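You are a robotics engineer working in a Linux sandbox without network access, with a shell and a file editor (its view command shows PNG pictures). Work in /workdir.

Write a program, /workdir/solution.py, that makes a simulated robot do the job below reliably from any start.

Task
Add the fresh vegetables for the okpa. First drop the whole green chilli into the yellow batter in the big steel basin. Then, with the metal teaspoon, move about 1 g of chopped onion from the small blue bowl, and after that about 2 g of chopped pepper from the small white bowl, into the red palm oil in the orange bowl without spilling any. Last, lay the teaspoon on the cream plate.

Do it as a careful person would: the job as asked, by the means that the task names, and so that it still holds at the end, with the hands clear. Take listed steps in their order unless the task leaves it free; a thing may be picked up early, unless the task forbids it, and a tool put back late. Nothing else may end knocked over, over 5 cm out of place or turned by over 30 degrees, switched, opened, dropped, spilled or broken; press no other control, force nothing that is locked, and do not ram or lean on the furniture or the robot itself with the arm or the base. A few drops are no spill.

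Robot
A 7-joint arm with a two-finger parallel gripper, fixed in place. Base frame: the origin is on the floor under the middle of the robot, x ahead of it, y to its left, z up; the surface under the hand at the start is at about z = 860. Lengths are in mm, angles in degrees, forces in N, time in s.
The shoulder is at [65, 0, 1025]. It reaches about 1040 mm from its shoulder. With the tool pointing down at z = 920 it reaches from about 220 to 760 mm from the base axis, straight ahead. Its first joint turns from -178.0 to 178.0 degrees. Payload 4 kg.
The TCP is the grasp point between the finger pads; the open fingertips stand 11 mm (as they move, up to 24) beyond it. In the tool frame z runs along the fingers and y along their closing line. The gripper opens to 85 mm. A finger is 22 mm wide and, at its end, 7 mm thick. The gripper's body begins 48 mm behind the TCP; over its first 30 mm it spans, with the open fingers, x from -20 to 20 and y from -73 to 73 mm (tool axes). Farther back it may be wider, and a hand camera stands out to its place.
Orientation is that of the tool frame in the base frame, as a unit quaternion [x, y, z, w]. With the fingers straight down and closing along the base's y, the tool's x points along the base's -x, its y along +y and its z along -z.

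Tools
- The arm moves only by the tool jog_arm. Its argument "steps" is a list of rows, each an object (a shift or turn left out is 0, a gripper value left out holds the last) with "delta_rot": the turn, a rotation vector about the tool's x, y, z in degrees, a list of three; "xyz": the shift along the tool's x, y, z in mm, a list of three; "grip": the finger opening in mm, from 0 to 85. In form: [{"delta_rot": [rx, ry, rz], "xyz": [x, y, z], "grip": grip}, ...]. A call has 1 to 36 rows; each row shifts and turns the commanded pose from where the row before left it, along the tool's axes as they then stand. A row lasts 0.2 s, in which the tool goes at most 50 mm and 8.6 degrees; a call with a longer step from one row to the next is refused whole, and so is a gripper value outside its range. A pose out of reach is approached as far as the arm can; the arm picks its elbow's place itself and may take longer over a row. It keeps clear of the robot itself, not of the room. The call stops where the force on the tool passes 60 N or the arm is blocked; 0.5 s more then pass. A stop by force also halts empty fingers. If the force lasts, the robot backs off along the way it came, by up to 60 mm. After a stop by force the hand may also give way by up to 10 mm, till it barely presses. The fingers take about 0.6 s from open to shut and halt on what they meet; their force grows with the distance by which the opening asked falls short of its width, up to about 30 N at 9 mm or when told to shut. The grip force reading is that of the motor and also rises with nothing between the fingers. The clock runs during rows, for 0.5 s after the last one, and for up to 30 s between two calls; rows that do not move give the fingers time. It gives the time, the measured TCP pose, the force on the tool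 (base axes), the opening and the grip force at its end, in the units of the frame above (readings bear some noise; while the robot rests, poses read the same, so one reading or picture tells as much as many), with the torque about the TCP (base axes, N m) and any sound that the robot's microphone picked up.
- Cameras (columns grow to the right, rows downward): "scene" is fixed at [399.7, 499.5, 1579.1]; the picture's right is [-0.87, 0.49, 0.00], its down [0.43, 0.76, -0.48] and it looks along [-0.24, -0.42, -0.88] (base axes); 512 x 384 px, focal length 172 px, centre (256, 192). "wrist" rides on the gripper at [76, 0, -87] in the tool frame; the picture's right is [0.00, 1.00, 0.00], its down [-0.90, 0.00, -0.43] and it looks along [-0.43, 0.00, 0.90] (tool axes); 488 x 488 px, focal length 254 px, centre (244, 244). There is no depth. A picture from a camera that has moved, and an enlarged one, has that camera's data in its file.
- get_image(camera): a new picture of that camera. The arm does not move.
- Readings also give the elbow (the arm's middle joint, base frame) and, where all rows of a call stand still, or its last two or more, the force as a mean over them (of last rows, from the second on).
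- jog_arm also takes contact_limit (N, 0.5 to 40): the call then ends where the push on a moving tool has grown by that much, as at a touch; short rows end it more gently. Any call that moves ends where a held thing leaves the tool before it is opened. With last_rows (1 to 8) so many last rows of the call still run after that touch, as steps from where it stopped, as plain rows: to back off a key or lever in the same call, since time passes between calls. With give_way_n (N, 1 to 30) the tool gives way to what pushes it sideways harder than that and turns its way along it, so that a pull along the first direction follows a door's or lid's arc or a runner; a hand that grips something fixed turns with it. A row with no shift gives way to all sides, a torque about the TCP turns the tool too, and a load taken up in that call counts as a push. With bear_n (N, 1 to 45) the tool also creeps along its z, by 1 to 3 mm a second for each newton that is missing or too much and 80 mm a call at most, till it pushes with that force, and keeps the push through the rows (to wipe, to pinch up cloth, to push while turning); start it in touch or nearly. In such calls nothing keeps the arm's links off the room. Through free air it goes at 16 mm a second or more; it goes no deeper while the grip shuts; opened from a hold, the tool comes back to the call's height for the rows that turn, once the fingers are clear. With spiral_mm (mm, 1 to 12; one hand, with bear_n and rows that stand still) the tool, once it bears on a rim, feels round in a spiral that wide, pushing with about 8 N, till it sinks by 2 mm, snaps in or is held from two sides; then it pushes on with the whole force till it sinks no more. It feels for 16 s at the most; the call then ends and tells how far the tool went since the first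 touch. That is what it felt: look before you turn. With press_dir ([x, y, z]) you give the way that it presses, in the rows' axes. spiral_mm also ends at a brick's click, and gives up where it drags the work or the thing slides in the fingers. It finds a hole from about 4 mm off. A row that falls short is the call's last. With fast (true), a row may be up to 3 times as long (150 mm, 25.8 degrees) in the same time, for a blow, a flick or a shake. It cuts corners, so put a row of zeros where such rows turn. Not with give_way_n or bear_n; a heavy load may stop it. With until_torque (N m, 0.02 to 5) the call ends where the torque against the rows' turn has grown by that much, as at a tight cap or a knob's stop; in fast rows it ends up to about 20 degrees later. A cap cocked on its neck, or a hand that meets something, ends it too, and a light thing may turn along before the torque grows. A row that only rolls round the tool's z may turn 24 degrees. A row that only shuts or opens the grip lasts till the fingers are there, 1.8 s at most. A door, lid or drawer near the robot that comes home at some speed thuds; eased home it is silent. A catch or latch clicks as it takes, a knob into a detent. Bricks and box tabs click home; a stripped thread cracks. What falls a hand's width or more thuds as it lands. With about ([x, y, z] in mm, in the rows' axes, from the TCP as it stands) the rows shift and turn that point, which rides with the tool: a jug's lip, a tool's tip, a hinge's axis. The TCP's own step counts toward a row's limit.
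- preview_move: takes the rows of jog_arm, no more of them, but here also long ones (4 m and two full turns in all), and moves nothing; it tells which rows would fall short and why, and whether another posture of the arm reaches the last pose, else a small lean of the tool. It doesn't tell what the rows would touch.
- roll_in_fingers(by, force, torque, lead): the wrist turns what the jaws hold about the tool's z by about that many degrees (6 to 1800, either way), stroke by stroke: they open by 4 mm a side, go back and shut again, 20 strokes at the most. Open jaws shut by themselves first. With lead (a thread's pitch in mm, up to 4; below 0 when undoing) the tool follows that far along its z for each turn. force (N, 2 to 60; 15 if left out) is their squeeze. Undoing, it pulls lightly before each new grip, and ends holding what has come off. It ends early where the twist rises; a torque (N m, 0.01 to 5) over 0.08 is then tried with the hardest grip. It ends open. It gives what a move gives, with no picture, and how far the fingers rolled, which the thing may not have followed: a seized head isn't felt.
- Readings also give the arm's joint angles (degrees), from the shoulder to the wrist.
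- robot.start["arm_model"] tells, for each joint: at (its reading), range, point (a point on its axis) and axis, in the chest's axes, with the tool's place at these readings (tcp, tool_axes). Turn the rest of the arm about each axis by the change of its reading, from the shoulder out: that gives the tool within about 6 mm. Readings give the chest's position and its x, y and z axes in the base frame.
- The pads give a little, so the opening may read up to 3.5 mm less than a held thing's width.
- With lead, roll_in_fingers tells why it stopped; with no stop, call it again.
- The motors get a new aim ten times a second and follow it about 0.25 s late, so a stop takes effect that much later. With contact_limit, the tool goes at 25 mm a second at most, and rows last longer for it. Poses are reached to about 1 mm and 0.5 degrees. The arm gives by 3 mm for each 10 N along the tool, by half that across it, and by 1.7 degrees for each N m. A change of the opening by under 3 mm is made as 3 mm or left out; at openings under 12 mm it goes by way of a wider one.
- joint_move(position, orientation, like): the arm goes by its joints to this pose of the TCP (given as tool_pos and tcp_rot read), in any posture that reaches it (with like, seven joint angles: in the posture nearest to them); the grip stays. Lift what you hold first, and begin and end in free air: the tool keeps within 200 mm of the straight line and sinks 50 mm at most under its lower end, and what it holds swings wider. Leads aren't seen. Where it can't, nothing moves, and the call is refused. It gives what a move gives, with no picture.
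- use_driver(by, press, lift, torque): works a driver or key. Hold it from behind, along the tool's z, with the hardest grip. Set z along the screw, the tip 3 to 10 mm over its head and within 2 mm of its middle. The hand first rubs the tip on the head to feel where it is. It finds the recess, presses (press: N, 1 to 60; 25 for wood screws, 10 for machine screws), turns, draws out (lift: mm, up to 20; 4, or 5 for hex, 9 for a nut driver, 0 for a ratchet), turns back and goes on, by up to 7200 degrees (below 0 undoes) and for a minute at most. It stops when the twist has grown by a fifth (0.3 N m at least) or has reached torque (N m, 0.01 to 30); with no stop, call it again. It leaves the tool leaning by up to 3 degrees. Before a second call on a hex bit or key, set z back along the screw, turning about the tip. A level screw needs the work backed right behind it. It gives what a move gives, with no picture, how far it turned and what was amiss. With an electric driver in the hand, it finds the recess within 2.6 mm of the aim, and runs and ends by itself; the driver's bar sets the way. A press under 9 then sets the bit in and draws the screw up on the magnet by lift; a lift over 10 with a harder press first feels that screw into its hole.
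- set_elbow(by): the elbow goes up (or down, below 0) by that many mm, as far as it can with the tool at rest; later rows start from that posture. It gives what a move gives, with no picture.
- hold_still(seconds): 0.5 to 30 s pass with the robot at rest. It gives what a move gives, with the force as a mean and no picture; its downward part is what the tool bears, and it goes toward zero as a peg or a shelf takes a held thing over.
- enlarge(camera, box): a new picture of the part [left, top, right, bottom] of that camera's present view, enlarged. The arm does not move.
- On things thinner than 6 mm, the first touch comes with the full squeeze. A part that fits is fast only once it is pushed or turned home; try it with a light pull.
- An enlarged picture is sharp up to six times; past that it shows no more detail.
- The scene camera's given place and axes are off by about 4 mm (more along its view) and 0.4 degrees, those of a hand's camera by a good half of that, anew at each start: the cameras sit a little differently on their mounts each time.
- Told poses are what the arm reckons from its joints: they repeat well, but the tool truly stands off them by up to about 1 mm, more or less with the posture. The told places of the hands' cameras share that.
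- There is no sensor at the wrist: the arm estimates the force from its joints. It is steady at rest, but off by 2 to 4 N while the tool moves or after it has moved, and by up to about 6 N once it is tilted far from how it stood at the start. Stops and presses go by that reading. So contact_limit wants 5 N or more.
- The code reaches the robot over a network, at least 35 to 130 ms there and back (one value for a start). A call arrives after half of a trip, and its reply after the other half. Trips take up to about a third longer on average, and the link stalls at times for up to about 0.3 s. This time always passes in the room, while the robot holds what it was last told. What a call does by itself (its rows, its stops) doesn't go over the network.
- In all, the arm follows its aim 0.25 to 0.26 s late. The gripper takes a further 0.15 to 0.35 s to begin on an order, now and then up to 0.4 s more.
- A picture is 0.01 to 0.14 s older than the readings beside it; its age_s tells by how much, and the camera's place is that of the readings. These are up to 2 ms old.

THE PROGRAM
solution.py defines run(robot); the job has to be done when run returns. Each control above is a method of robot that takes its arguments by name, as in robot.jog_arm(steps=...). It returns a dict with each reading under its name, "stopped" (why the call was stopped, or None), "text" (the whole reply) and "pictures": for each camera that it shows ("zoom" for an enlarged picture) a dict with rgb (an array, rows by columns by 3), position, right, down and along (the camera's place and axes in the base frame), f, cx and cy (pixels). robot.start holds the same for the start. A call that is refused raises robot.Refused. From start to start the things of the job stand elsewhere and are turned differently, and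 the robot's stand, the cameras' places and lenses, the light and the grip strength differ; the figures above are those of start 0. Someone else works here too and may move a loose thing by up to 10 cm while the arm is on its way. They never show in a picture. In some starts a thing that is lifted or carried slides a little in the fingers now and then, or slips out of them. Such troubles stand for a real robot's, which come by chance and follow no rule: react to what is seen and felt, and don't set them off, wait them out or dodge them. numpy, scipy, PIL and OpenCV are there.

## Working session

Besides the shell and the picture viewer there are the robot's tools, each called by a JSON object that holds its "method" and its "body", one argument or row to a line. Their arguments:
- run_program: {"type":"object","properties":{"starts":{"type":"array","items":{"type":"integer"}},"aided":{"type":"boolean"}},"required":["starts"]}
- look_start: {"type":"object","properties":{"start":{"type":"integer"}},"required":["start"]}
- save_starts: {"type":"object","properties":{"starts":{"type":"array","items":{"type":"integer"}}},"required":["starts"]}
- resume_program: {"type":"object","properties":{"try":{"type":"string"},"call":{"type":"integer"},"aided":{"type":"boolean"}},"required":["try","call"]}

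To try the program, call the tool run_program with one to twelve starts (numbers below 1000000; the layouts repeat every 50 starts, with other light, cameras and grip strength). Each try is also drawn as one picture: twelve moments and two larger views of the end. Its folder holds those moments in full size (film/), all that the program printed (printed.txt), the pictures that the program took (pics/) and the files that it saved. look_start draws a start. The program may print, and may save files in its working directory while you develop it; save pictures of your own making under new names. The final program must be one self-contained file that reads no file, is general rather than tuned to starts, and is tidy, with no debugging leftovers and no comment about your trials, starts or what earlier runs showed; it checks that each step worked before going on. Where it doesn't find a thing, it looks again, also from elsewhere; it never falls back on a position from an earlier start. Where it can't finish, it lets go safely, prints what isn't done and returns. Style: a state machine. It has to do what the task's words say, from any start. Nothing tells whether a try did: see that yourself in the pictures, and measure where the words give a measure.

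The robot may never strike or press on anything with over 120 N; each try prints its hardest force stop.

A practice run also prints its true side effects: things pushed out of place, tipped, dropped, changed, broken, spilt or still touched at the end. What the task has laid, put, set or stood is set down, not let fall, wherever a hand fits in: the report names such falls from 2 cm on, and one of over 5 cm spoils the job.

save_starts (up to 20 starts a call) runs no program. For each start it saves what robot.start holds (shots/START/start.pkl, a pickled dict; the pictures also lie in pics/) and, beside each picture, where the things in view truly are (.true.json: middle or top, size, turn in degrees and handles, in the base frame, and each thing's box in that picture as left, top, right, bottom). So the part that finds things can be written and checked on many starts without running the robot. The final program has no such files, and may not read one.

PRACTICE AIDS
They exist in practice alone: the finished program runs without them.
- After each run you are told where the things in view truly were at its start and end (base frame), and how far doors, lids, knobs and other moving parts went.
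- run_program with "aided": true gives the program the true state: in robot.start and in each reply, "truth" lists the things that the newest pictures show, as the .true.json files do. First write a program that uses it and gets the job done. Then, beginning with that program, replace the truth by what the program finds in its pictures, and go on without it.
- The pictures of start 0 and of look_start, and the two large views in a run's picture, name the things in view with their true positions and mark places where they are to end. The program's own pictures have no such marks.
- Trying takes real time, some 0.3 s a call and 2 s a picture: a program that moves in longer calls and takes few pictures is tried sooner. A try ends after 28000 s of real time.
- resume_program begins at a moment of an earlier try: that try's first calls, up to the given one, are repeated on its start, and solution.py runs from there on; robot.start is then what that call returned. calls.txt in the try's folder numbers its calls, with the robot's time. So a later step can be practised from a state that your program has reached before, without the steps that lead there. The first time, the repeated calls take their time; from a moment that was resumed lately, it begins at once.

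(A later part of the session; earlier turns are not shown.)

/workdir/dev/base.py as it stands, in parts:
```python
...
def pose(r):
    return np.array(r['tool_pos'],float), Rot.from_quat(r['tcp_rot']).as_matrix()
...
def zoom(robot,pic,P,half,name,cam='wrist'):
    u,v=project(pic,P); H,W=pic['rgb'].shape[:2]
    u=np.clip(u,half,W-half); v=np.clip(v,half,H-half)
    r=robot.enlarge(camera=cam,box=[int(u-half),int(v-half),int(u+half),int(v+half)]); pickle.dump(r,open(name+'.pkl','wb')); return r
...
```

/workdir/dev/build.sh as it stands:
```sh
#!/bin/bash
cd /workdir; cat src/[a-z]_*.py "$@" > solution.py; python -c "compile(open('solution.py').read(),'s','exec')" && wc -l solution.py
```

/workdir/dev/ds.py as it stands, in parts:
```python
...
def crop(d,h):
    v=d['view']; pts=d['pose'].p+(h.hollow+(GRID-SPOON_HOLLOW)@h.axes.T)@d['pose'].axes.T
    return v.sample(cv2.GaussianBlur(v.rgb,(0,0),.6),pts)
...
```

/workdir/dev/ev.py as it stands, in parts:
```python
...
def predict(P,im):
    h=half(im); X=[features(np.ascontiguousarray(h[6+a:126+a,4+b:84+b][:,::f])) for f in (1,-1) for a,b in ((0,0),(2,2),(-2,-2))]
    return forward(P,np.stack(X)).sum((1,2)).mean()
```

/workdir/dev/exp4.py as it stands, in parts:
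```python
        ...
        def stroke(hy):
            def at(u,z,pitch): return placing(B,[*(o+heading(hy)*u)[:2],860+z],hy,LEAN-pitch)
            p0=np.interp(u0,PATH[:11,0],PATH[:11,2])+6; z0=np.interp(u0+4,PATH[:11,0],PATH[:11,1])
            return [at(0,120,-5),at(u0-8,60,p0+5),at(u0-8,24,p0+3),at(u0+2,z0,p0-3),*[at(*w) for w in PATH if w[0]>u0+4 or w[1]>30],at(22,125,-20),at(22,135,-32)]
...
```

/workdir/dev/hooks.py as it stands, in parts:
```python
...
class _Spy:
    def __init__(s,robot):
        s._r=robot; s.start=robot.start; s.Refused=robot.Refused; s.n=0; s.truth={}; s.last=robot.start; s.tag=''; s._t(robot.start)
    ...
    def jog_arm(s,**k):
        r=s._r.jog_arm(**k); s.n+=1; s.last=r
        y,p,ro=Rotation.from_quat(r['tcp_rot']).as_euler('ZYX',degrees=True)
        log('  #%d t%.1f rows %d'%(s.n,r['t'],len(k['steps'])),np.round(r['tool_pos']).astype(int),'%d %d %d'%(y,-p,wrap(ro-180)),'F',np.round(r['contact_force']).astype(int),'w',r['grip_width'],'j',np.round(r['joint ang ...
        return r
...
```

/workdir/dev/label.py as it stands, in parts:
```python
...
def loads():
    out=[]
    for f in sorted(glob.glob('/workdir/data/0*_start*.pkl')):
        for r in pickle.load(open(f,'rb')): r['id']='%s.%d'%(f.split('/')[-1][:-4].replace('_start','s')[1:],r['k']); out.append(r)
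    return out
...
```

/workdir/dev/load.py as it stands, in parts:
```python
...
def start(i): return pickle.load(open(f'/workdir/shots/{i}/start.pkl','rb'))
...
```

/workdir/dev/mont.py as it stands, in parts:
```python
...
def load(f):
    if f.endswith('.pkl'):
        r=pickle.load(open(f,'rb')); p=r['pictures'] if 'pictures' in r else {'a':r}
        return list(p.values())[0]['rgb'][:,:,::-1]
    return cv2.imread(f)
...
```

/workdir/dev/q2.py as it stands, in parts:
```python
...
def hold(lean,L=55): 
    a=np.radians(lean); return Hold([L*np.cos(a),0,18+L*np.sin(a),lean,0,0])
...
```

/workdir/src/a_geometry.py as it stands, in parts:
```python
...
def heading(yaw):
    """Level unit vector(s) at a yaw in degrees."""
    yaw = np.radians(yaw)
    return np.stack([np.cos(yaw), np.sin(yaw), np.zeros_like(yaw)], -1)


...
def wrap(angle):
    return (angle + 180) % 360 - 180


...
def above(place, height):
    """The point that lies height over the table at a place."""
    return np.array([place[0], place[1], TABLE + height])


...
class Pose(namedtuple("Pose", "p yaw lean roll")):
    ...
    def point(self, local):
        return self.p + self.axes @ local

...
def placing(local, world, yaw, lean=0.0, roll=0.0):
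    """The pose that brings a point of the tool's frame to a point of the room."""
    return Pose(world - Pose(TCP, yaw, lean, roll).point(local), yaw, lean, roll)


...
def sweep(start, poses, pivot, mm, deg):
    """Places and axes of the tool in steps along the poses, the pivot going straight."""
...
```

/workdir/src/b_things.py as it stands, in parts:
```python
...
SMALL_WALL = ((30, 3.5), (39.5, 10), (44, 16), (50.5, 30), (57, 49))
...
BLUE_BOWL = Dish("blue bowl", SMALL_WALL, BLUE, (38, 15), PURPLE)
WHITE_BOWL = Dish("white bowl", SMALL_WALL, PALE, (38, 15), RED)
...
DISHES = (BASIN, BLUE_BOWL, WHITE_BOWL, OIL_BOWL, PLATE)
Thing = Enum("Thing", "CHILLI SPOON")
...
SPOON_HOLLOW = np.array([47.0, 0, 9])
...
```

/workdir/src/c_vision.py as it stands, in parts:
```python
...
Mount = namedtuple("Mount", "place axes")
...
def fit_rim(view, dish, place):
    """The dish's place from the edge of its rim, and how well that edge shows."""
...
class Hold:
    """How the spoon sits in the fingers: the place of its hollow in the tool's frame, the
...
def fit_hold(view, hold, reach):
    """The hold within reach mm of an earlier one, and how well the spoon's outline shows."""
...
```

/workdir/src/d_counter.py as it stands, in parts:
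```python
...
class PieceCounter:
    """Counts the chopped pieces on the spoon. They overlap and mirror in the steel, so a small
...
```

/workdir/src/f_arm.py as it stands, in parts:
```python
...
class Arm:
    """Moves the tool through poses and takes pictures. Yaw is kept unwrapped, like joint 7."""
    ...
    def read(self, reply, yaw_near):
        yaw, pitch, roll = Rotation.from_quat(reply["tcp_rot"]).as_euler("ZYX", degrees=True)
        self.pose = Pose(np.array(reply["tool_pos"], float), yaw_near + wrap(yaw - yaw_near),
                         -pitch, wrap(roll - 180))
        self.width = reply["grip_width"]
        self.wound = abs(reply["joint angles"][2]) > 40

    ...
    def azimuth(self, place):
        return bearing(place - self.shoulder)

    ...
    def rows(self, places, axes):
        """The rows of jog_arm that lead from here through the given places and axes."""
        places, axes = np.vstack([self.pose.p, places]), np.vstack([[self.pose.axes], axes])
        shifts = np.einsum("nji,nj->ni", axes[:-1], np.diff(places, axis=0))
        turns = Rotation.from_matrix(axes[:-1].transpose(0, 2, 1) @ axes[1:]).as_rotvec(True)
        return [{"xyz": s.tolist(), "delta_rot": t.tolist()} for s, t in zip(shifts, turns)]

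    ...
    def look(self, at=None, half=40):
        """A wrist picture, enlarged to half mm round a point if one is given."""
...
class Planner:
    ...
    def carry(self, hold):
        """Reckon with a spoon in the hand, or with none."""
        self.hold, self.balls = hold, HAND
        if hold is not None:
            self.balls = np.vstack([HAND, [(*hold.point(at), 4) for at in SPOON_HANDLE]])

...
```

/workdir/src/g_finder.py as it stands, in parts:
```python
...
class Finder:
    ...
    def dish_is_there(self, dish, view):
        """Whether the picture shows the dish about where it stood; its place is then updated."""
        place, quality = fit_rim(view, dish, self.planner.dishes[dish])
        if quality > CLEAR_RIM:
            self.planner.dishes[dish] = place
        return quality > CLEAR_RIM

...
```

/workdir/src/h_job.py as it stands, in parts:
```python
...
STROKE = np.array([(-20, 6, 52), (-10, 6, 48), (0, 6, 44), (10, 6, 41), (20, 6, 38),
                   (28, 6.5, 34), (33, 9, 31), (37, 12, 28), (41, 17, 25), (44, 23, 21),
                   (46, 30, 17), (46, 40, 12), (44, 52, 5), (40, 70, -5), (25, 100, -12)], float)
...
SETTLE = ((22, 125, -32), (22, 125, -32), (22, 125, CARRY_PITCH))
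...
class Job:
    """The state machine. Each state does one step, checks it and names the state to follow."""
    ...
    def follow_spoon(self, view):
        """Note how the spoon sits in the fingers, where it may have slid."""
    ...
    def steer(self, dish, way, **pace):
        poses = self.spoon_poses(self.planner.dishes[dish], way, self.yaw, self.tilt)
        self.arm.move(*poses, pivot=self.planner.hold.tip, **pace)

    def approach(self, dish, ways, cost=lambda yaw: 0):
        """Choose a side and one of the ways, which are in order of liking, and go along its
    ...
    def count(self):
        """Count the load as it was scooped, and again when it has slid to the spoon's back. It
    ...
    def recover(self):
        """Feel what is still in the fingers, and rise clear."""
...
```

View /workdir/dev/m.png

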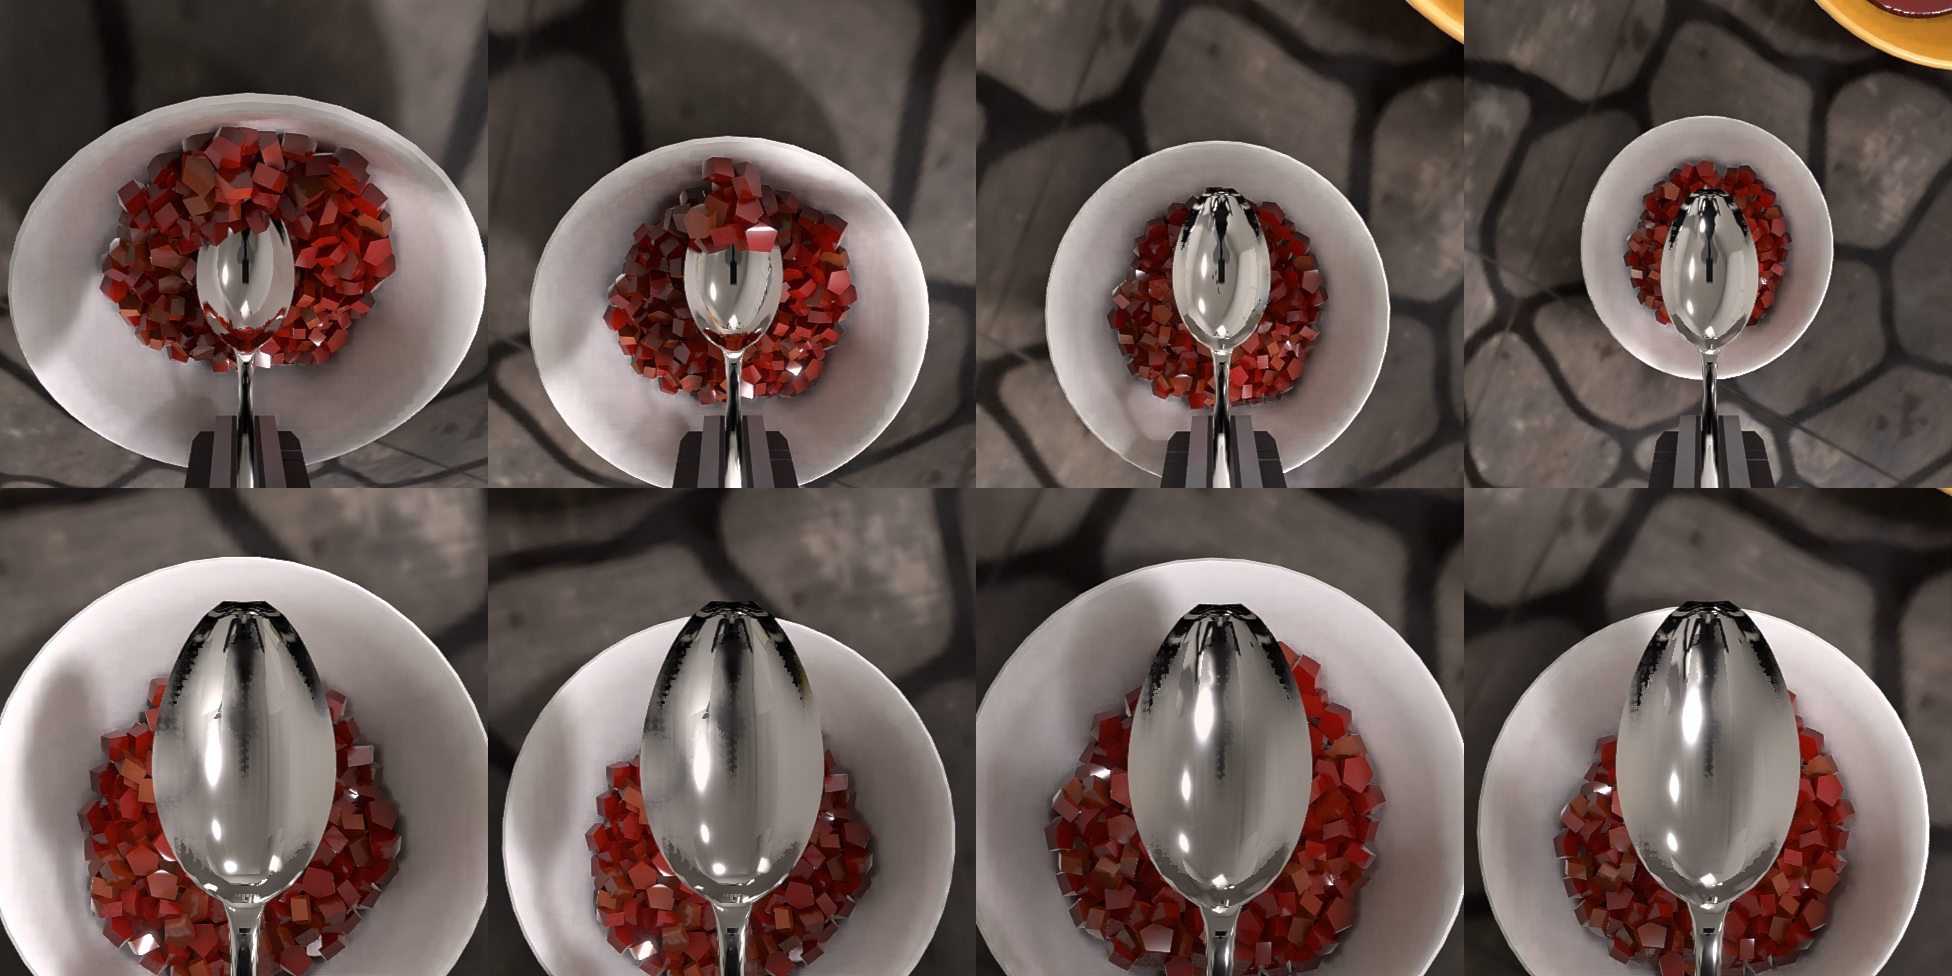

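```bash
cd /workdir && python - <<'E'
from PIL import Image
import glob
fs=sorted(glob.glob('runs/068_start2/pics/*zoom.png'))[-2:]+['runs/071_start2/film/'+f for f in sorted(__import__('os').listdir('runs/071_start2/film'))[-1:]]
print(fs)
S=Image.new('RGB',(488*3,488))
for i,f in enumerate(fs): S.paste(Image.open(f).convert('RGB').resize((488,488)),(i%4*488,i//4*488))
S.save('dev/m.png')
E
python - <<'E'
# empty scoops in earlier collector runs
import glob,pickle,os
for r in sorted(glob.glob('/workdir/runs/0[34]*_start*/rec.pkl'))[:1]:
    R=pickle.load(open(r,'rb')); print(r,{k:(v if k!='shots' else len(v)) for k,v in R[0].items()})
E
cat dev/ev.py | head -30; cat dev/collect.py | head -50
```

```text
['runs/068_start2/pics/201_zoom.png', 'runs/068_start2/pics/204_zoom.png', 'runs/071_start2/film/11_267s.png']
/workdir/runs/032_start14/rec.pkl {'last': np.float64(20.21720501302559), 'src': 'onion', 'h': np.int64(13), 'shots': 3, 'empty': [{'n': 74, 'hold': array([53.42564711, -0.11817111, 35.44324745, 19.01651566,  0.21958317,
        0.27797453]), 'clear': np.True_}], 'before': 69, 'after': 72, 'spot': array([304., 176., 860.])}
exec(open('/workdir/dev/label.py').read().split("if __name__")[0]); exec(open('/workdir/dev/net.py').read().split("if __name__")[0].split('\n',1)[1])
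def half(im): return cv2.resize(im,(88,136),interpolation=cv2.INTER_AREA)
def predict(P,im):
    h=half(im); X=[features(np.ascontiguousarray(h[6+a:126+a,4+b:84+b][:,::f])) for f in (1,-1) for a,b in ((0,0),(2,2),(-2,-2))]
    return forward(P,np.stack(X)).sum((1,2)).mean()
from scipy.spatial import Delaunay
PATIENCE.update({State.MAKE_ROOM:20,State.COUNT:45,State.POUR:45,State.SCOOP:70})
class Collector(Job):
    N=20
    def __init__(s,robot):
        super().__init__(robot); s.rng=np.random.default_rng(int(abs(robot.start['pictures']['scene']['position'][0])*100)); s.rec=[]; s.spots=None; s.pick(); s.shots=[]
    def pick(s):
        global SETTLE
        if not s.rec: s.kind=int(SPY.truth['blue bowl']['centre'][0]+SPY.truth['blue bowl']['centre'][1])%2 if 'blue bowl' in SPY.truth else 0
        k=s.kind; s.portions=[PORTIONS[k]]; s.h=s.rng.integers(*((9,18),(6,14))[k])
        p=(-20,-23,-26)[len(s.rec)%3]; SETTLE=((22,125,p),(22,125,p),(22,125,CARRY_PITCH))
        if len(s.rec)>=s.N: s.portions=[]
    def helping(s): return s.h
    def pieces_on_spoon(s):
        a=s.arm; s.follow_spoon(a.look()); h=s.planner.hold; v=a.look(a.pose.point(h.hollow),38)
        s.shots.append(dict(n=SPY.n,hold=h.values,clear=s.hold_clear)); return 1
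    def count(s):
        s.shots=[]; r=Job.count(s); s.load_fits=True; return s.due()
    def find_spots(s):
        a=s.arm; T=SPY.truth; home,yaw=s.homes[Thing.SPOON]
        pts=[home+70*heading(yaw),home-70*heading(yaw),s.homes[Thing.CHILLI][0]]+[p+c for d,p in s.planner.dishes.items() for c in circle(d.wall[0][0]+15,0,8)]
        hull=Delaunay(np.array(pts)[:,:2]); g=lattice(np.arange(-800,800,8.),np.arange(-800,800,8.),[TABLE])
        ok=(a.radius(g)>250)&(a.radius(g)<640)
        for c in circle(22,0,6): ok&=hull.find_simplex((g+c)[:,:2])>=0
        for d,p in s.planner.dishes.items(): ok&=apart(g,p)>d.wall[-1][0]+42
        for n,t in T.items():
            if 'centre' in t and 'size' in t and n not in ['teaspoon','chilli pepper']+[d.name for d in DISHES] and t['centre'][2]>TABLE: ok&=apart(g,np.array(t['centre']))>min(max(t['size'][:2])/2,130)+45
        for u in (-60,-30,0,30,60): ok&=apart(g,home+u*heading(yaw))>50
        g=g[ok]; g=g[np.argsort(a.radius(g))]; out=[]
        while len(g): out.append(g[0]); g=g[apart(g,g[0])>72]
        pl=s.planner.dishes[PLATE]; out=out[::2]+out[1::2]
        log('spots',len(out)); return out
    def pour(s):
        a=s.arm; P=s.planner
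        if s.spots is None: s.spots=s.find_spots(); s.si=0
        spot=s.spots[s.si%len(s.spots)]; s.si+=1; z=spot[2]-TABLE
        def poses(yaw,h,side):
            w=s.spoon_poses(spot,((0,110,-14),(-15,70,0),(-24,20+z,28),(-24,20+z,42),(-24,h+z,74),(-20,90,40),(0,110,-14)),yaw)
            w[3]=w[3]._replace(p=w[3].p-16*heading(yaw+90)); w[4]=w[4]._replace(p=w[4].p+20*heading(yaw+90))
            return [w[0]._replace(p=w[0].p+side*78*heading(yaw+90))]+w
        W=P.choose([(abs(yaw-a.pose.yaw)/200+h/10+(a.radius(poses(yaw,h,side)[0].p)>560)*5,poses(yaw,h,side)) for yaw in a.azimuth(spot)+np.arange(-160,161,20) for h in (20,35,50) for side in (-1,1)],spot,P.hold.tip)
        P.go(W[0],30); s.pieces_on_spoon(); a.look(spot,68); before=SPY.n
        s.load=0; tip=P.hold.tip; src=s.portions[0].name; h=s.h
        a.move(*W[1:6],pivot=tip,mm=20,deg=5); a.move(*W[6:],W[0],pivot=tip)
        a.look(spot,68); after=SPY.n; shots=s.shots; s.shots=[]
        if len(s.rec)%5==0: s.pieces_on_spoon()
        s.rec.append(dict(settle=SETTLE[0][2],last=W[5].point(tip)[2]-TABLE,src=src,h=h,shots=shots,empty=s.shots,before=before,after=after,spot=spot)); _pk.dump(s.rec,open('rec.pkl','wb'))
        s.pick(); return s.due()
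    def put_back(s):
        r=Job.put_back(s); s.load=0; return s.due()
```

View /workdir/dev/m.png

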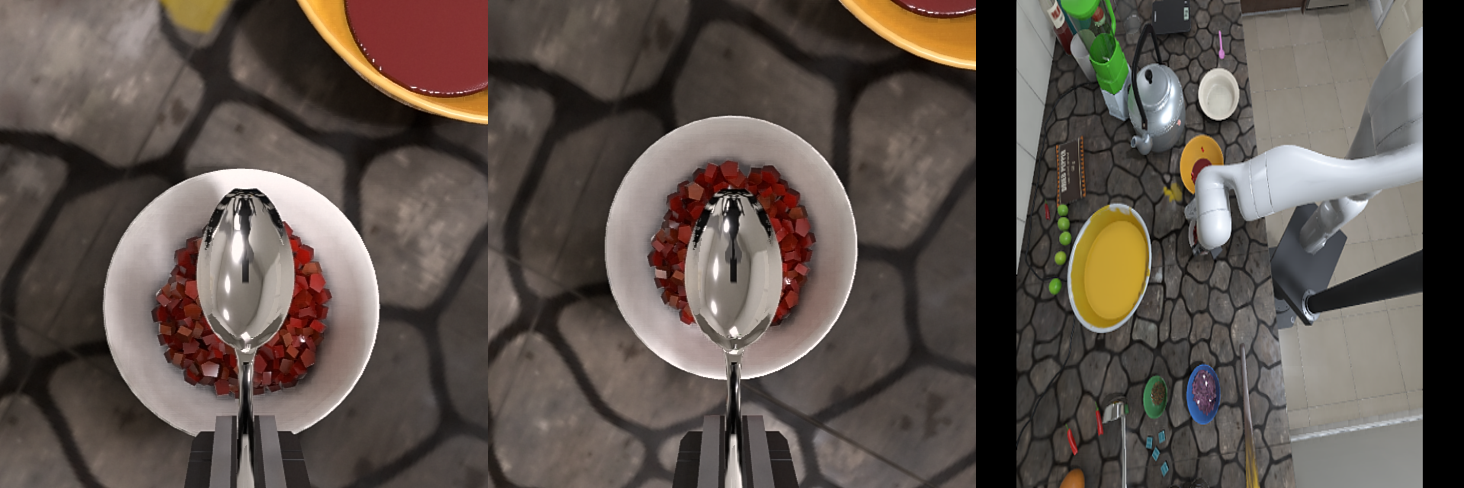

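```bash
cd /workdir && python - <<'E'
from PIL import Image
import glob,os
ims=[]
for r in ('069','071','064','068'):
    f=sorted(glob.glob('runs/%s_start2/film/*.png'%r))[-1]; im=Image.open(f).convert('RGB'); print(f,im.size)
    w,h=im.size; ims.append(im.crop((int(w*.3),int(h*.15),int(w*.6),int(h*.6))).resize((480,480),Image.BICUBIC))
S=Image.new('RGB',(480*4,480))
for i,im in enumerate(ims): S.paste(im,(i*480,0))
S.save('dev/m.png')
E
```

```text
runs/069_start2/film/11_266s.png (640, 400)
runs/071_start2/film/11_267s.png (640, 400)
runs/064_start2/film/11_268s.png (640, 400)
runs/068_start2/film/11_276s.png (640, 400)
```

View /workdir/dev/m.png

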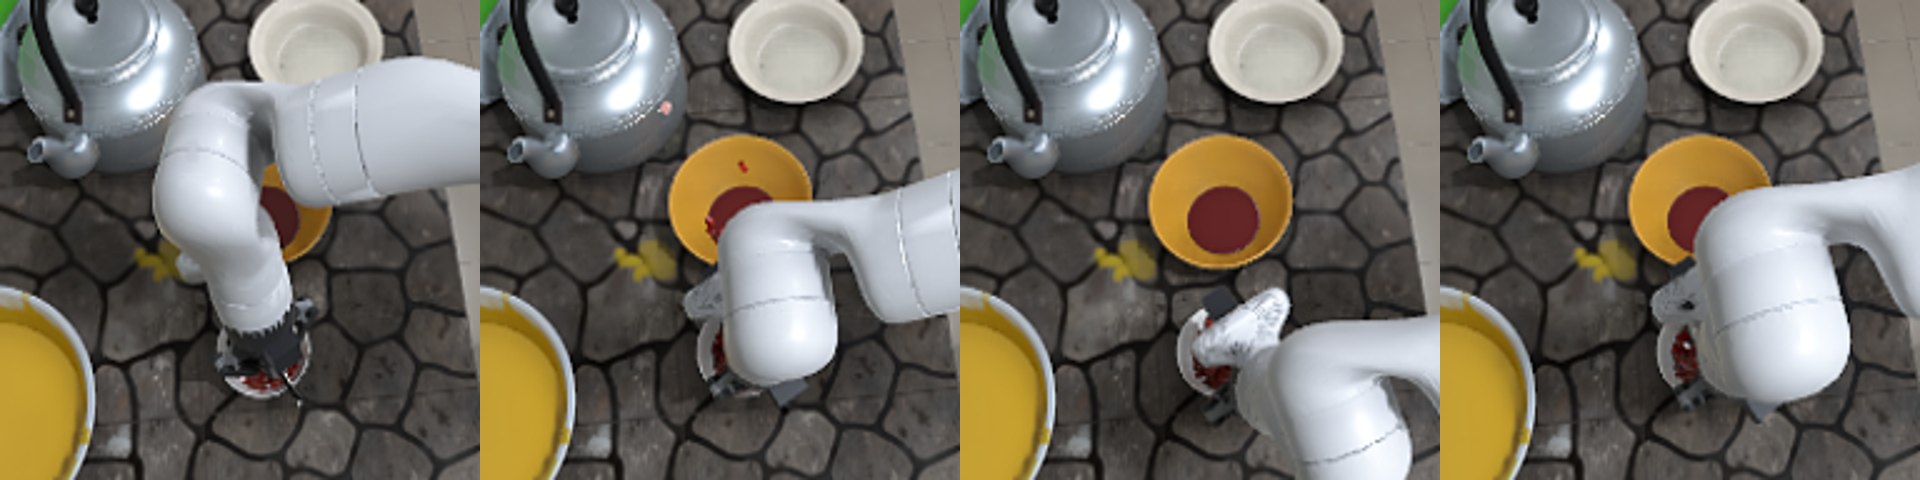

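View /workdir/runs/071_start2/film.png

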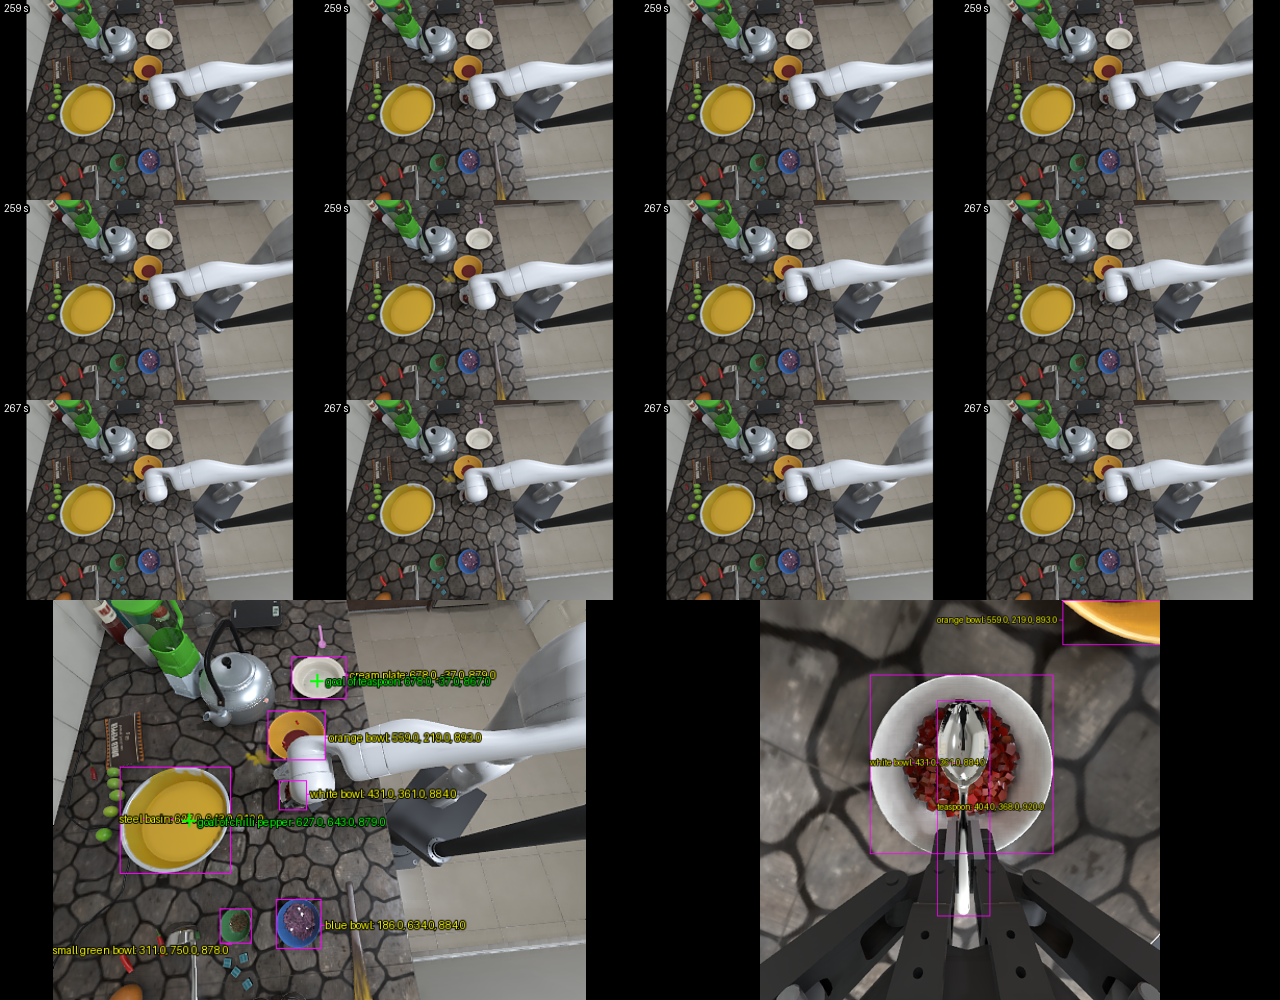

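```bash
cd /workdir && cat dev/label.py | head -40; cat > /tmp/e1.py <<'E'
exec(open('/workdir/dev/ev.py').read())
L=loads(); print(len(L), L[0].keys())
P=pickle.load(open('data/f2.net','rb'))
import collections
by=collections.OrderedDict()
for l in L: by.setdefault(l['id'].rsplit('_',1)[0] if '_' in l['id'] else l['id'][:5],[]).append(l)
for k,ls in by.items(): print(k,ls[0]['src'] if 'src' in ls[0] else '',' '.join('%s:%.0f'%(l.get('h'),predict(P,l['views'][1]['img'])) for l in ls))
E
python /tmp/e1.py
```

```text
exec(open('/workdir/dev/load.py').read())
import os
def loads():
    out=[]
    for f in sorted(glob.glob('/workdir/data/0*_start*.pkl')):
        for r in pickle.load(open(f,'rb')): r['id']='%s.%d'%(f.split('/')[-1][:-4].replace('_start','s')[1:],r['k']); out.append(r)
    return out
def chroma(im,src):
    x=np.log(cv2.GaussianBlur(im.astype(np.float32),(0,0),.8)+10); r,g,b=cv2.split(x)
    return (r-g)+.8*(b-g) if src=='onion' else (r-g)+.25*(b-g)
def blobs(r):
    A,B=r['A'],r['B']; a,b=chroma(A,r['src']),chroma(B,r['src']); bg=cv2.medianBlur(np.clip(a*100+100,0,255).astype(np.uint8),61).astype(np.float32)/100-1
    th=.27 if r['src']=='onion' else .42
    ma,mb=(a-bg>th),(b-bg>th)
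    la,lb=(np.log(cv2.GaussianBlur(x.astype(np.float32),(0,0),.8)[...,0]+10) for x in (A,B))
    dc=b-cv2.dilate(a,np.ones((3,3))); dl=lb-cv2.dilate(la,np.ones((3,3)))-np.median(lb-la)
    inner=np.zeros(dc.shape,bool); inner[:,60:300]=True
    new=(dc>th)|((dc>th*.4)&(dl>.2))|((dl>.45)&inner&(dc>th*.1))
    new=cv2.morphologyEx(new.astype(np.uint8),cv2.MORPH_OPEN,np.ones((6,6)))
    gone=cv2.morphologyEx((a-cv2.dilate(b,np.ones((3,3)))>th).astype(np.uint8),cv2.MORPH_OPEN,np.ones((6,6)))
    n,lab,st,c=cv2.connectedComponentsWithStats(new)
    return [(st[i,4]/9,c[i],st[i,:4]) for i in range(1,n) if 8<c[i][0]<345 or st[i,4]>300 and min(st[i,0],360-st[i,0]-st[i,2])>1],gone.sum()/9
UNIT={'onion':64,'pepper':64}
def auto(r):
    B,gone=blobs(r); u=UNIT[r['src']]; k=[a/u for a,_,_ in B if a>8]; n=sum(max(round(x),x>.4) for x in k)
    edge=any(min(s[0],s[1],360-s[0]-s[2],396-s[1]-s[3])<3 for a,_,s in B if a>8)
    sure=all(.62<x<1.32 or 1.72<x<2.25 for x in k) and gone<12 and not edge
    return int(n),sure,B
MAN=json.load(open('/workdir/data/man.json')) if os.path.exists('/workdir/data/man.json') else {}
def label(r): 
    if r['id'] in MAN: return MAN[r['id']]
    n,s,_=auto(r); return n if s else None
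if __name__=='__main__':
    L=loads()
    for src in UNIT:
        ar=np.array([b[0] for r in L if r['src']==src for b in blobs(r)[0]]); print(src,np.histogram(ar,np.arange(0,170,8))[0])
    print(len(L),sum(auto(r)[1] for r in L))
355 dict_keys(['k', 'src', 'h', 'views', 'empty', 'A', 'B', 'id'])
27s1. onion 8:3 2:1 7:4 6:3 5:2 3:3 7:5 9:9 4:4 10:8 3:2 5:2
27s2. onion 7:3 7:3 7:2 5:3 5:0 9:7 7:7 5:4 6:1 10:1 4:2 7:4
27s3. onion 9:6 7:6 7:5 8:3 7:2 6:8 3:4 9:9 7:5 5:3 3:4 6:1
29s10 onion 10:9 9:6
29s11 onion 15:7
29s12 onion 7:4 10:6 9:5 9:4 12:3 15:0 9:6 12:6 7:4 4:4 5:5 10:0 13:1 5:0
29s6. onion 11:4 12:6 13:4 9:4 9:1 15:1
29s7. onion 16:6 10:3 10:4 14:5 16:2 6:2 6:1 7:4 13:7 10:4 6:3 12:1 9:0 5:4
29s8. onion 11:6 6:7 12:5 9:3 13:3 10:3 10:8 5:3 9:7 6:1
29s9. onion 7:2 10:6 9:5 9:4 12:0 15:2 9:5 12:6 7:7 4:4 5:1 10:5 13:3 5:1
32s14 onion 13:7 7:4 12:4 8:2 9:1 14:3 13:12 11:6 8:3 7:5 12:4 13:4 5:1 7:5
32s15 onion 14:5 6:3 13:4 10:5 9:0 7:2 10:8 13:6 6:6 13:7
32s16 onion 8:4 12:7 8:2 14:4 16:2 9:0 13:9 8:7 12:5
32s18 onion 11:5 12:5 10:3 13:3 9:1 9:1 11:9 6:5 8:2 5:2 5:4 7:3
32s19 onion 15:9 13:3 13:2 14:2 13:0 10:4 5:7 12:10 10:5 7:5 5:4 8:1 8:4 4:4
32s20 onion 11:8 12:4 10:3 13:3 9:2 9:2 11:8 6:7 8:7 5:4 5:3 7:3 7:1 12:1
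32s21 onion 12:6 12:6 13:5 10:2 12:3 11:2 9:8 13:10 9:9 5:3 8:4
36s22 onion 11:5 17:3 10:2 13:3 15:5 14:1 9:4 10:1 8:2 10:8 9:11 7:7 6:3 6:4 5:2 10:2 6:0 9:2 11:1 7:7
36s23 onion 11:4 10:5 16:1 7:3 16:2 12:1 7:1 12:1 9:1 9:7 10:5 10:6 11:4 6:3 11:2 11:2 6:2 6:2 5:3 7:0
36s24 onion 15:4 7:3 14:4 11:3 10:4 8:1 13:0 16:0 9:3 11:9 4:5 6:2 11:6 5:3 7:3 6:1 8:2 4:0 8:1 5:1
36s26 onion 9:4 13:3 9:5 15:5 17:1 10:3 17:2 11:1 16:0 10:7 7:7 7:0 11:5 10:2
36s27 onion 11:5 17:7 16:3 16:1 7:1 15:2 8:5 16:1 17:0 7:6 7:5 8:6 6:4 8:5 8:3 11:3 5:3 10:2 6:4 8:0
36s28 onion 15:8 7:6 14:6 11:3 10:1 8:5 13:1 16:0 9:3 11:8 4:8 6:5 11:5 5:4 7:2 6:2 8:1 4:0 8:0 5:0
42s29 onion 17:8 14:3 15:2 15:5 15:2 12:0 10:0 16:1 14:0 11:0 10:2 12:1 13:0 9:0 10:0 17:0 12:0 14:2 16:0 12:1
42s30 pepper 11:8 8:8 11:8 6:3 10:2 11:4 7:3 12:2 11:4 9:4 10:6 11:2 13:2 7:2 10:3 6:2 9:4 10:2 7:2 9:1
42s31 onion 13:6 14:4 12:5 15:2 12:4 11:2 15:0 11:2 12:2 10:1 10:1 12:2 12:4 16:1 15:1 10:3 14:4 12:1 9:2 14:1
```

```bash
cd /workdir && cat > dev/harness.py <<'E'
import glob as _g
def make_job(robot,START,RUN,CALL,YAW,hold):
    global SPY
    SPY=_Spy(robot); np.set_printoptions(suppress=True,linewidth=150)
    j=Job.__new__(Job); a=j.arm=Arm.__new__(Arm); a.robot=SPY; a.opening=0; st=_pk.load(open('/workdir/shots/%d/start.pkl'%START,'rb'))
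    a.shoulder=np.array(st["arm_model"]["point"][0])*(1,1,0)+st["chest position"]; a.lens=st["pictures"]["wrist"]; a.mount=Mount(*_pk.load(open('/workdir/runs/'+RUN+'/mount.pkl','rb'))); a.read(robot.start,YAW)
    _A=globals()['Arm']; globals()['Arm']=lambda r:a; Job.__init__(j,SPY); globals()['Arm']=_A
    T={}
    for n in range(1,CALL+1):
        try: d=_pk.load(open('/workdir/runs/%s/v%03d.pkl'%(RUN,n),'rb'))
        except OSError: continue
        for t in d['truth'] or []: T[t['name']]=t
    for d in DISHES: j.planner.dishes[d]=above(T[d.name]['centre'],0)
    j.chilli_added=True; j.held=Thing.SPOON; j.hold_clear=True; j.planner.carry(Hold(hold)); j.source=BLUE_BOWL; j.yaw=YAW
    return j
E
cat > dev/res7.py <<'E'
def run(robot):
    j=make_job(robot,2,'044_start2',159,-55,[54.25,-0.34,30.44,12.8,0.17,1.21]); a=j.arm; D=WHITE_BOWL
    for h,pitch in ((44,10),(37,13),(30,17),(24,21)):
        j.steer(D,[(20,75,0)],mm=15,deg=5); v=a.look(); j.follow_spoon(v); j.finder.dish_is_there(D,v)
        j.steer(D,[(36,h+10,pitch),(38,h,pitch)],mm=10,deg=5); base=j.planner.dishes[D]; out=[]
        wall=np.interp(h,*np.array(SMALL_WALL).T[::-1])
        for r in wall+np.array([-9,-6,-4,-2,0,2]):
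            j.steer(D,[(r,h,pitch)],mm=3); v=a.look(); p,q=fit_rim(v,D,base); t=a.pose.point(j.planner.hold.tip)-base
            out.append('%.1f/%.1f:%.1f'%(t@heading(j.yaw),t[2],(p-base)@heading(j.yaw)))
        print(h,'wall %.1f'%wall,*out)
        j.steer(D,[(36,h,pitch),(36,h+10,pitch)],mm=10)
E
dev/build.sh dev/hooks.py dev/harness.py dev/res7.py
```

```text
1703 solution.py
```

{"method": "resume_program", "body": {
  "try": "044_start2",
  "call": 159,
  "aided": true
}}

```text
start 2: the program ran to its end; ended at 298 s after 65 calls; force stops 0; side effects: teaspoon is still touched; picture: runs/072_start2/film.png
truly, at the start (base frame, mm): chilli pepper middle [297.0, 407.0, 866.0], turned -172.0 degrees; steel basin middle [627.0, 643.0, 910.0], turned -146.0 degrees; teaspoon middle [387.0, 86.0, 867.0], turned -168.0 degrees; blue bowl middle [184.0, 634.0, 884.0], turned 24.0 degrees; orange bowl middle [559.0, 219.0, 893.0], turned -45.0 degrees; white bowl middle [431.0, 361.0, 884.0], turned -45.0 degrees; cream plate middle [678.0, -37.0, 879.0], turned -57.0 degrees
truly, at the end (base frame, mm): steel basin middle [627.0, 643.0, 910.0], turned -146.0 degrees; teaspoon middle [420.0, 376.0, 919.0], turned -55.0 degrees; blue bowl middle [186.0, 634.0, 884.0], turned 24.0 degrees; orange bowl middle [559.0, 219.0, 893.0], turned -45.0 degrees; white bowl middle [440.0, 347.0, 884.0], turned -46.0 degrees; cream plate middle [678.0, -37.0, 879.0], turned -57.0 degrees; small green bowl middle [311.0, 750.0, 878.0], turned -45.0 degrees
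truly, parts that move: left counter cupboard door turns from 0 (shut) to 108 (open) degrees: 0 at the start, 0 to 0 on the way, 0 at the end
44 wall 55.3 46.5/44.5:0.5 48.9/43.9:0.7 51.2/44.5:0.2 53.1/42.8:0.7 55.9/44.7:3.5 56.9/43.8:3.9
37 wall 52.9 43.8/36.9:0.5 46.5/36.0:0.5 49.3/37.1:0.4 50.7/38.2:1.2 53.5/36.1:4.4 54.5/37.7:3.9
30 wall 50.5 41.3/30.2:0.9 43.7/30.0:0.9 47.3/29.8:1.3 47.9/30.2:1.1 50.4/29.1:4.3 52.8/30.2:6.0
24 wall 47.7 38.4/24.2:0.2 42.2/23.8:0.5 43.5/23.4:0.4 45.5/24.4:1.2 47.8/24.2:2.3 49.8/24.3:4.4
```

```bash
cd /workdir && cat > dev/res8.py <<'E'
S0=STROKE.copy()
def variant(off):
    s=S0.copy(); s[:,0]+=off*np.interp(s[:,1],(6,9,52,70),(0,1,1,0)); return s
def trial(j,D,stroke,yaws,start=-2,mm=7,deg=4):
    a=j.arm
    pitch=np.interp(start+4,stroke[:6,0],stroke[:6,2])
    way=[(10,110,0),(10,75,0),(start-8,58,pitch+12),(start-8,24,pitch+10),(start+2,6,pitch+4),*stroke[stroke[:,0]>min(start+4,24)],*SETTLE]
    w=None
    while not w: w=j.approach(D,[way],lambda y:abs(wrap(y-yaws))/5)
    b0=j.planner.dishes[D]; h0=j.planner.hold.values
    j.steer(D,w[:2]); j.steer(D,w[2:-3],mm=mm,deg=deg)
    v=a.look(); j.follow_spoon(v); hold=j.planner.hold; b1,q=fit_rim(v,D,b0); yaw=j.yaw
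    n=j.counter.count(a.look(a.pose.point(hold.point(SPOON_HOLLOW+(4,0,0))),38),hold)
    k=SPY.n
    if n[0]>.5:
        j.steer(D,[(5,69,0),(-15,42,30),(-20,40,48),(-20,48,62),(-10,90,40),(15,115,0)],mm=20,deg=6)
    return '#%d yaw %4d n %4.1f bowl %4.1f dlean %4.1f'%(k,yaw,n[0],(b1-b0)@heading(yaw),hold.values[3]-h0[3])
def run(robot):
    j=make_job(robot,2,'044_start2',159,-55,[54.25,-0.34,30.44,12.8,0.17,1.21]); out={}
    for k in range(36):
        off=(1,0,-2)[k%3]
        try: out.setdefault(off,[]).append(trial(j,WHITE_BOWL,variant(off),(-15,94,-55,130)[k%4]))
        except Trouble as t: print(t); j.recover()
    for o,v in out.items(): print(o); print('\n'.join(v))
E
dev/build.sh dev/hooks.py dev/harness.py dev/res8.py
```

```text
1716 solution.py
```

{"method": "resume_program", "body": {
  "try": "044_start2",
  "call": 159
}}

```text
start 2: the program ran to its end; ended at 1006 s after 325 calls; force stops 0; side effects: spilled 1 ml, and the words allow no drop; teaspoon is still touched; picture: runs/073_start2/film.png
truly, at the start (base frame, mm): chilli pepper middle [297.0, 407.0, 866.0], turned -172.0 degrees; steel basin middle [627.0, 643.0, 910.0], turned -146.0 degrees; teaspoon middle [387.0, 86.0, 867.0], turned -168.0 degrees; blue bowl middle [184.0, 634.0, 884.0], turned 24.0 degrees; orange bowl middle [559.0, 219.0, 893.0], turned -45.0 degrees; white bowl middle [431.0, 361.0, 884.0], turned -45.0 degrees; cream plate middle [678.0, -37.0, 879.0], turned -57.0 degrees
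truly, at the end (base frame, mm): steel basin middle [627.0, 643.0, 910.0], turned -146.0 degrees; teaspoon middle [435.0, 306.0, 976.0], turned 94.0 degrees; blue bowl middle [186.0, 634.0, 884.0], turned 24.0 degrees; orange bowl middle [559.0, 219.0, 893.0], turned -45.0 degrees; white bowl middle [431.0, 363.0, 884.0], turned -45.0 degrees; cream plate middle [678.0, -37.0, 879.0], turned -57.0 degrees; aluminium kettle middle [836.0, 239.0, 986.0], turned 116.0 degrees; kettle lid middle [854.0, 203.0, 1004.0], turned 116.0 degrees
1
#9 yaw  -15 n  6.8 bowl -0.1 dlean -0.5
#36 yaw   94 n  3.2 bowl  0.1 dlean -0.4
#63 yaw  -55 n  2.0 bowl  0.1 dlean -0.3
#90 yaw   94 n  3.1 bowl  0.3 dlean  0.2
#117 yaw  -15 n  3.9 bowl  0.3 dlean -0.2
#144 yaw   94 n  3.0 bowl  0.4 dlean  0.0
#171 yaw  -55 n  2.0 bowl -0.1 dlean -0.3
#198 yaw   94 n  3.8 bowl  0.2 dlean  0.0
#225 yaw  -15 n  3.0 bowl -0.0 dlean  0.1
#252 yaw   94 n  3.2 bowl  0.3 dlean -0.4
#279 yaw  -55 n  3.1 bowl  0.3 dlean  0.1
#306 yaw   94 n  2.3 bowl -0.0 dlean -0.2
0
#18 yaw   94 n  8.9 bowl  0.5 dlean  0.4
#45 yaw  -15 n  4.2 bowl  0.1 dlean -0.1
#72 yaw   94 n  3.0 bowl  0.4 dlean  0.2
#99 yaw  -55 n  4.1 bowl -0.4 dlean  0.1
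#126 yaw   94 n  2.2 bowl  0.1 dlean -0.1
#153 yaw  -15 n  2.4 bowl -0.0 dlean -0.2
#180 yaw   94 n  1.0 bowl  0.3 dlean -0.1
#207 yaw  -55 n  3.5 bowl  0.1 dlean -0.2
#234 yaw   94 n  1.9 bowl -0.2 dlean -0.2
#261 yaw  -15 n  2.0 bowl -0.3 dlean -0.2
#288 yaw   94 n  4.1 bowl -0.2 dlean  0.2
#315 yaw  -55 n  3.6 bowl  0.3 dlean  0.0
-2
#27 yaw  -55 n  5.4 bowl -0.6 dlean -0.3
#54 yaw   94 n  3.0 bowl -0.3 dlean -0.1
#81 yaw  -15 n  2.0 bowl -0.1 dlean -0.3
#108 yaw   94 n  2.0 bowl -0.2 dlean -0.4
#135 yaw  -55 n  2.0 bowl -0.2 dlean -0.1
#162 yaw   94 n  2.0 bowl -0.3 dlean -0.1
#189 yaw  -15 n  1.8 bowl -0.0 dlean -0.4
#216 yaw   94 n  2.9 bowl -0.4 dlean -0.0
#243 yaw  -55 n  1.3 bowl -0.3 dlean -0.4
#270 yaw   94 n  1.0 bowl -0.4 dlean -0.1
#297 yaw  -15 n  4.1 bowl -0.4 dlean -0.2
#324 yaw   94 n  2.0 bowl  0.5 dlean -0.0
```

```bash
cd /workdir && cat > dev/res5.py <<'E'
import pickle as _pk
OFF,MM,DEG,ROWS=-2,7,4,99
def run(robot):
    a=Arm.__new__(Arm); a.robot=robot; a.opening=0
    a.shoulder=np.array([65.,0,1025]); a.read(robot.start,-16)
    a.mount=Mount(*_pk.load(open('/workdir/runs/044_start2/mount.pkl','rb')))
    a.lens=_pk.load(open('/workdir/shots/2/start.pkl','rb'))["pictures"]["wrist"]
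    hold=Hold([54.62259095,-0.22375596,30.75813915,13.10763677,0.51869853,3.21488723]); bowl=np.array([431.18016083,361.06490927,860.])
    yaw=a.azimuth(bowl)-60
    s=STROKE.copy(); s[:,0]+=OFF*np.interp(s[:,1],(6,9,52,70),(0,1,1,0))
    start=-2; pitch=np.interp(start+4,STROKE[:6,0],STROKE[:6,2])
    way=[(start+2,6,pitch+4),*s[s[:,0]>start+4]]
    poses=[placing(hold.tip,above(bowl+al*heading(yaw),h),yaw,hold.lean-pi) for al,h,pi in way]
    places,axes=sweep(a.pose,poses,hold.tip,MM,DEG)
    rep=robot.jog_arm(steps=a.rows(places[:ROWS],axes[:ROWS])); a.read(rep,yaw)
    v=a.look(); hold,q=fit_hold(v,hold,9)
    print(OFF,len(places),'pieces %.1f'%PieceCounter().count(a.look(a.pose.point(hold.point(SPOON_HOLLOW+(4,0,0))),38),hold)[0],hold.values.round(1),(fit_rim(v,WHITE_BOWL,bowl)[0]-bowl).round(1))
E
dev/build.sh dev/res5.py
```

```text
1663 solution.py
```

{"method": "resume_program", "body": {
  "try": "044_start2",
  "call": 164
}}

```text
start 2: the program ran to its end; ended at 269 s after 3 calls; force stops 0; side effects: spilled 2 ml, and the words allow no drop; teaspoon is still touched; something was spilt; picture: runs/074_start2/film.png
truly, at the start (base frame, mm): chilli pepper middle [297.0, 407.0, 866.0], turned -172.0 degrees; steel basin middle [627.0, 643.0, 910.0], turned -146.0 degrees; teaspoon middle [387.0, 86.0, 867.0], turned -168.0 degrees; blue bowl middle [184.0, 634.0, 884.0], turned 24.0 degrees; orange bowl middle [559.0, 219.0, 893.0], turned -45.0 degrees; white bowl middle [431.0, 361.0, 884.0], turned -45.0 degrees; cream plate middle [678.0, -37.0, 879.0], turned -57.0 degrees
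truly, at the end (base frame, mm): steel basin middle [627.0, 643.0, 910.0], turned -146.0 degrees; teaspoon middle [389.0, 373.0, 945.0], turned -15.0 degrees; blue bowl middle [186.0, 634.0, 884.0], turned 24.0 degrees; orange bowl middle [559.0, 219.0, 893.0], turned -45.0 degrees; white bowl middle [431.0, 361.0, 884.0], turned -45.0 degrees; cream plate middle [678.0, -37.0, 879.0], turned -57.0 degrees; small green bowl middle [311.0, 750.0, 878.0], turned -45.0 degrees
-2 28 pieces 0.0 [54.4 -0.3 30.2 12.5  0.3  0.5] [0.3 0.1 0. ]
```

{"method": "resume_program", "body": {
  "try": "044_start2",
  "call": 164
}}

```text
start 2: the program ran to its end; ended at 268 s after 3 calls; force stops 0; side effects: spilled 2 ml, and the words allow no drop; teaspoon is still touched; something was spilt; picture: runs/075_start2/film.png
truly, at the start (base frame, mm): chilli pepper middle [297.0, 407.0, 866.0], turned -172.0 degrees; steel basin middle [627.0, 643.0, 910.0], turned -146.0 degrees; teaspoon middle [387.0, 86.0, 867.0], turned -168.0 degrees; blue bowl middle [184.0, 634.0, 884.0], turned 24.0 degrees; orange bowl middle [559.0, 219.0, 893.0], turned -45.0 degrees; white bowl middle [431.0, 361.0, 884.0], turned -45.0 degrees; cream plate middle [678.0, -37.0, 879.0], turned -57.0 degrees
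truly, at the end (base frame, mm): steel basin middle [627.0, 643.0, 910.0], turned -146.0 degrees; teaspoon middle [388.0, 373.0, 945.0], turned -15.0 degrees; blue bowl middle [186.0, 634.0, 884.0], turned 24.0 degrees; orange bowl middle [559.0, 219.0, 893.0], turned -45.0 degrees; white bowl middle [431.0, 361.0, 884.0], turned -45.0 degrees; cream plate middle [678.0, -37.0, 879.0], turned -57.0 degrees; small green bowl middle [311.0, 750.0, 878.0], turned -45.0 degrees
-2 28 pieces 0.0 [54.3 -0.3 30.5 12.6  0.3  1. ] [0.1 0.1 0. ]
```

{"method": "resume_program", "body": {
  "try": "044_start2",
  "call": 164
}}

```text
start 2: the program ran to its end; ended at 269 s after 3 calls; force stops 0; side effects: spilled 2 ml, and the words allow no drop; teaspoon is still touched; something was spilt; picture: runs/076_start2/film.png
truly, at the start (base frame, mm): chilli pepper middle [297.0, 407.0, 866.0], turned -172.0 degrees; steel basin middle [627.0, 643.0, 910.0], turned -146.0 degrees; teaspoon middle [387.0, 86.0, 867.0], turned -168.0 degrees; blue bowl middle [184.0, 634.0, 884.0], turned 24.0 degrees; orange bowl middle [559.0, 219.0, 893.0], turned -45.0 degrees; white bowl middle [431.0, 361.0, 884.0], turned -45.0 degrees; cream plate middle [678.0, -37.0, 879.0], turned -57.0 degrees
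truly, at the end (base frame, mm): steel basin middle [627.0, 643.0, 910.0], turned -146.0 degrees; teaspoon middle [389.0, 373.0, 945.0], turned -15.0 degrees; blue bowl middle [186.0, 634.0, 884.0], turned 24.0 degrees; orange bowl middle [559.0, 219.0, 893.0], turned -45.0 degrees; white bowl middle [431.0, 361.0, 884.0], turned -45.0 degrees; cream plate middle [678.0, -37.0, 879.0], turned -57.0 degrees; small green bowl middle [311.0, 750.0, 878.0], turned -45.0 degrees
-2 28 pieces 0.0 [54.4 -0.3 30.3 12.5  0.3  0.5] [0.3 0.1 0. ]
```

```bash
cd /workdir && sed -i 's/^    rep=robot.jog_arm(steps=a.rows(places\[:ROWS\]/    robot.hold_still(seconds=6)\n&/' dev/res5.py && dev/build.sh dev/res5.py
```

```text
1664 solution.py
```

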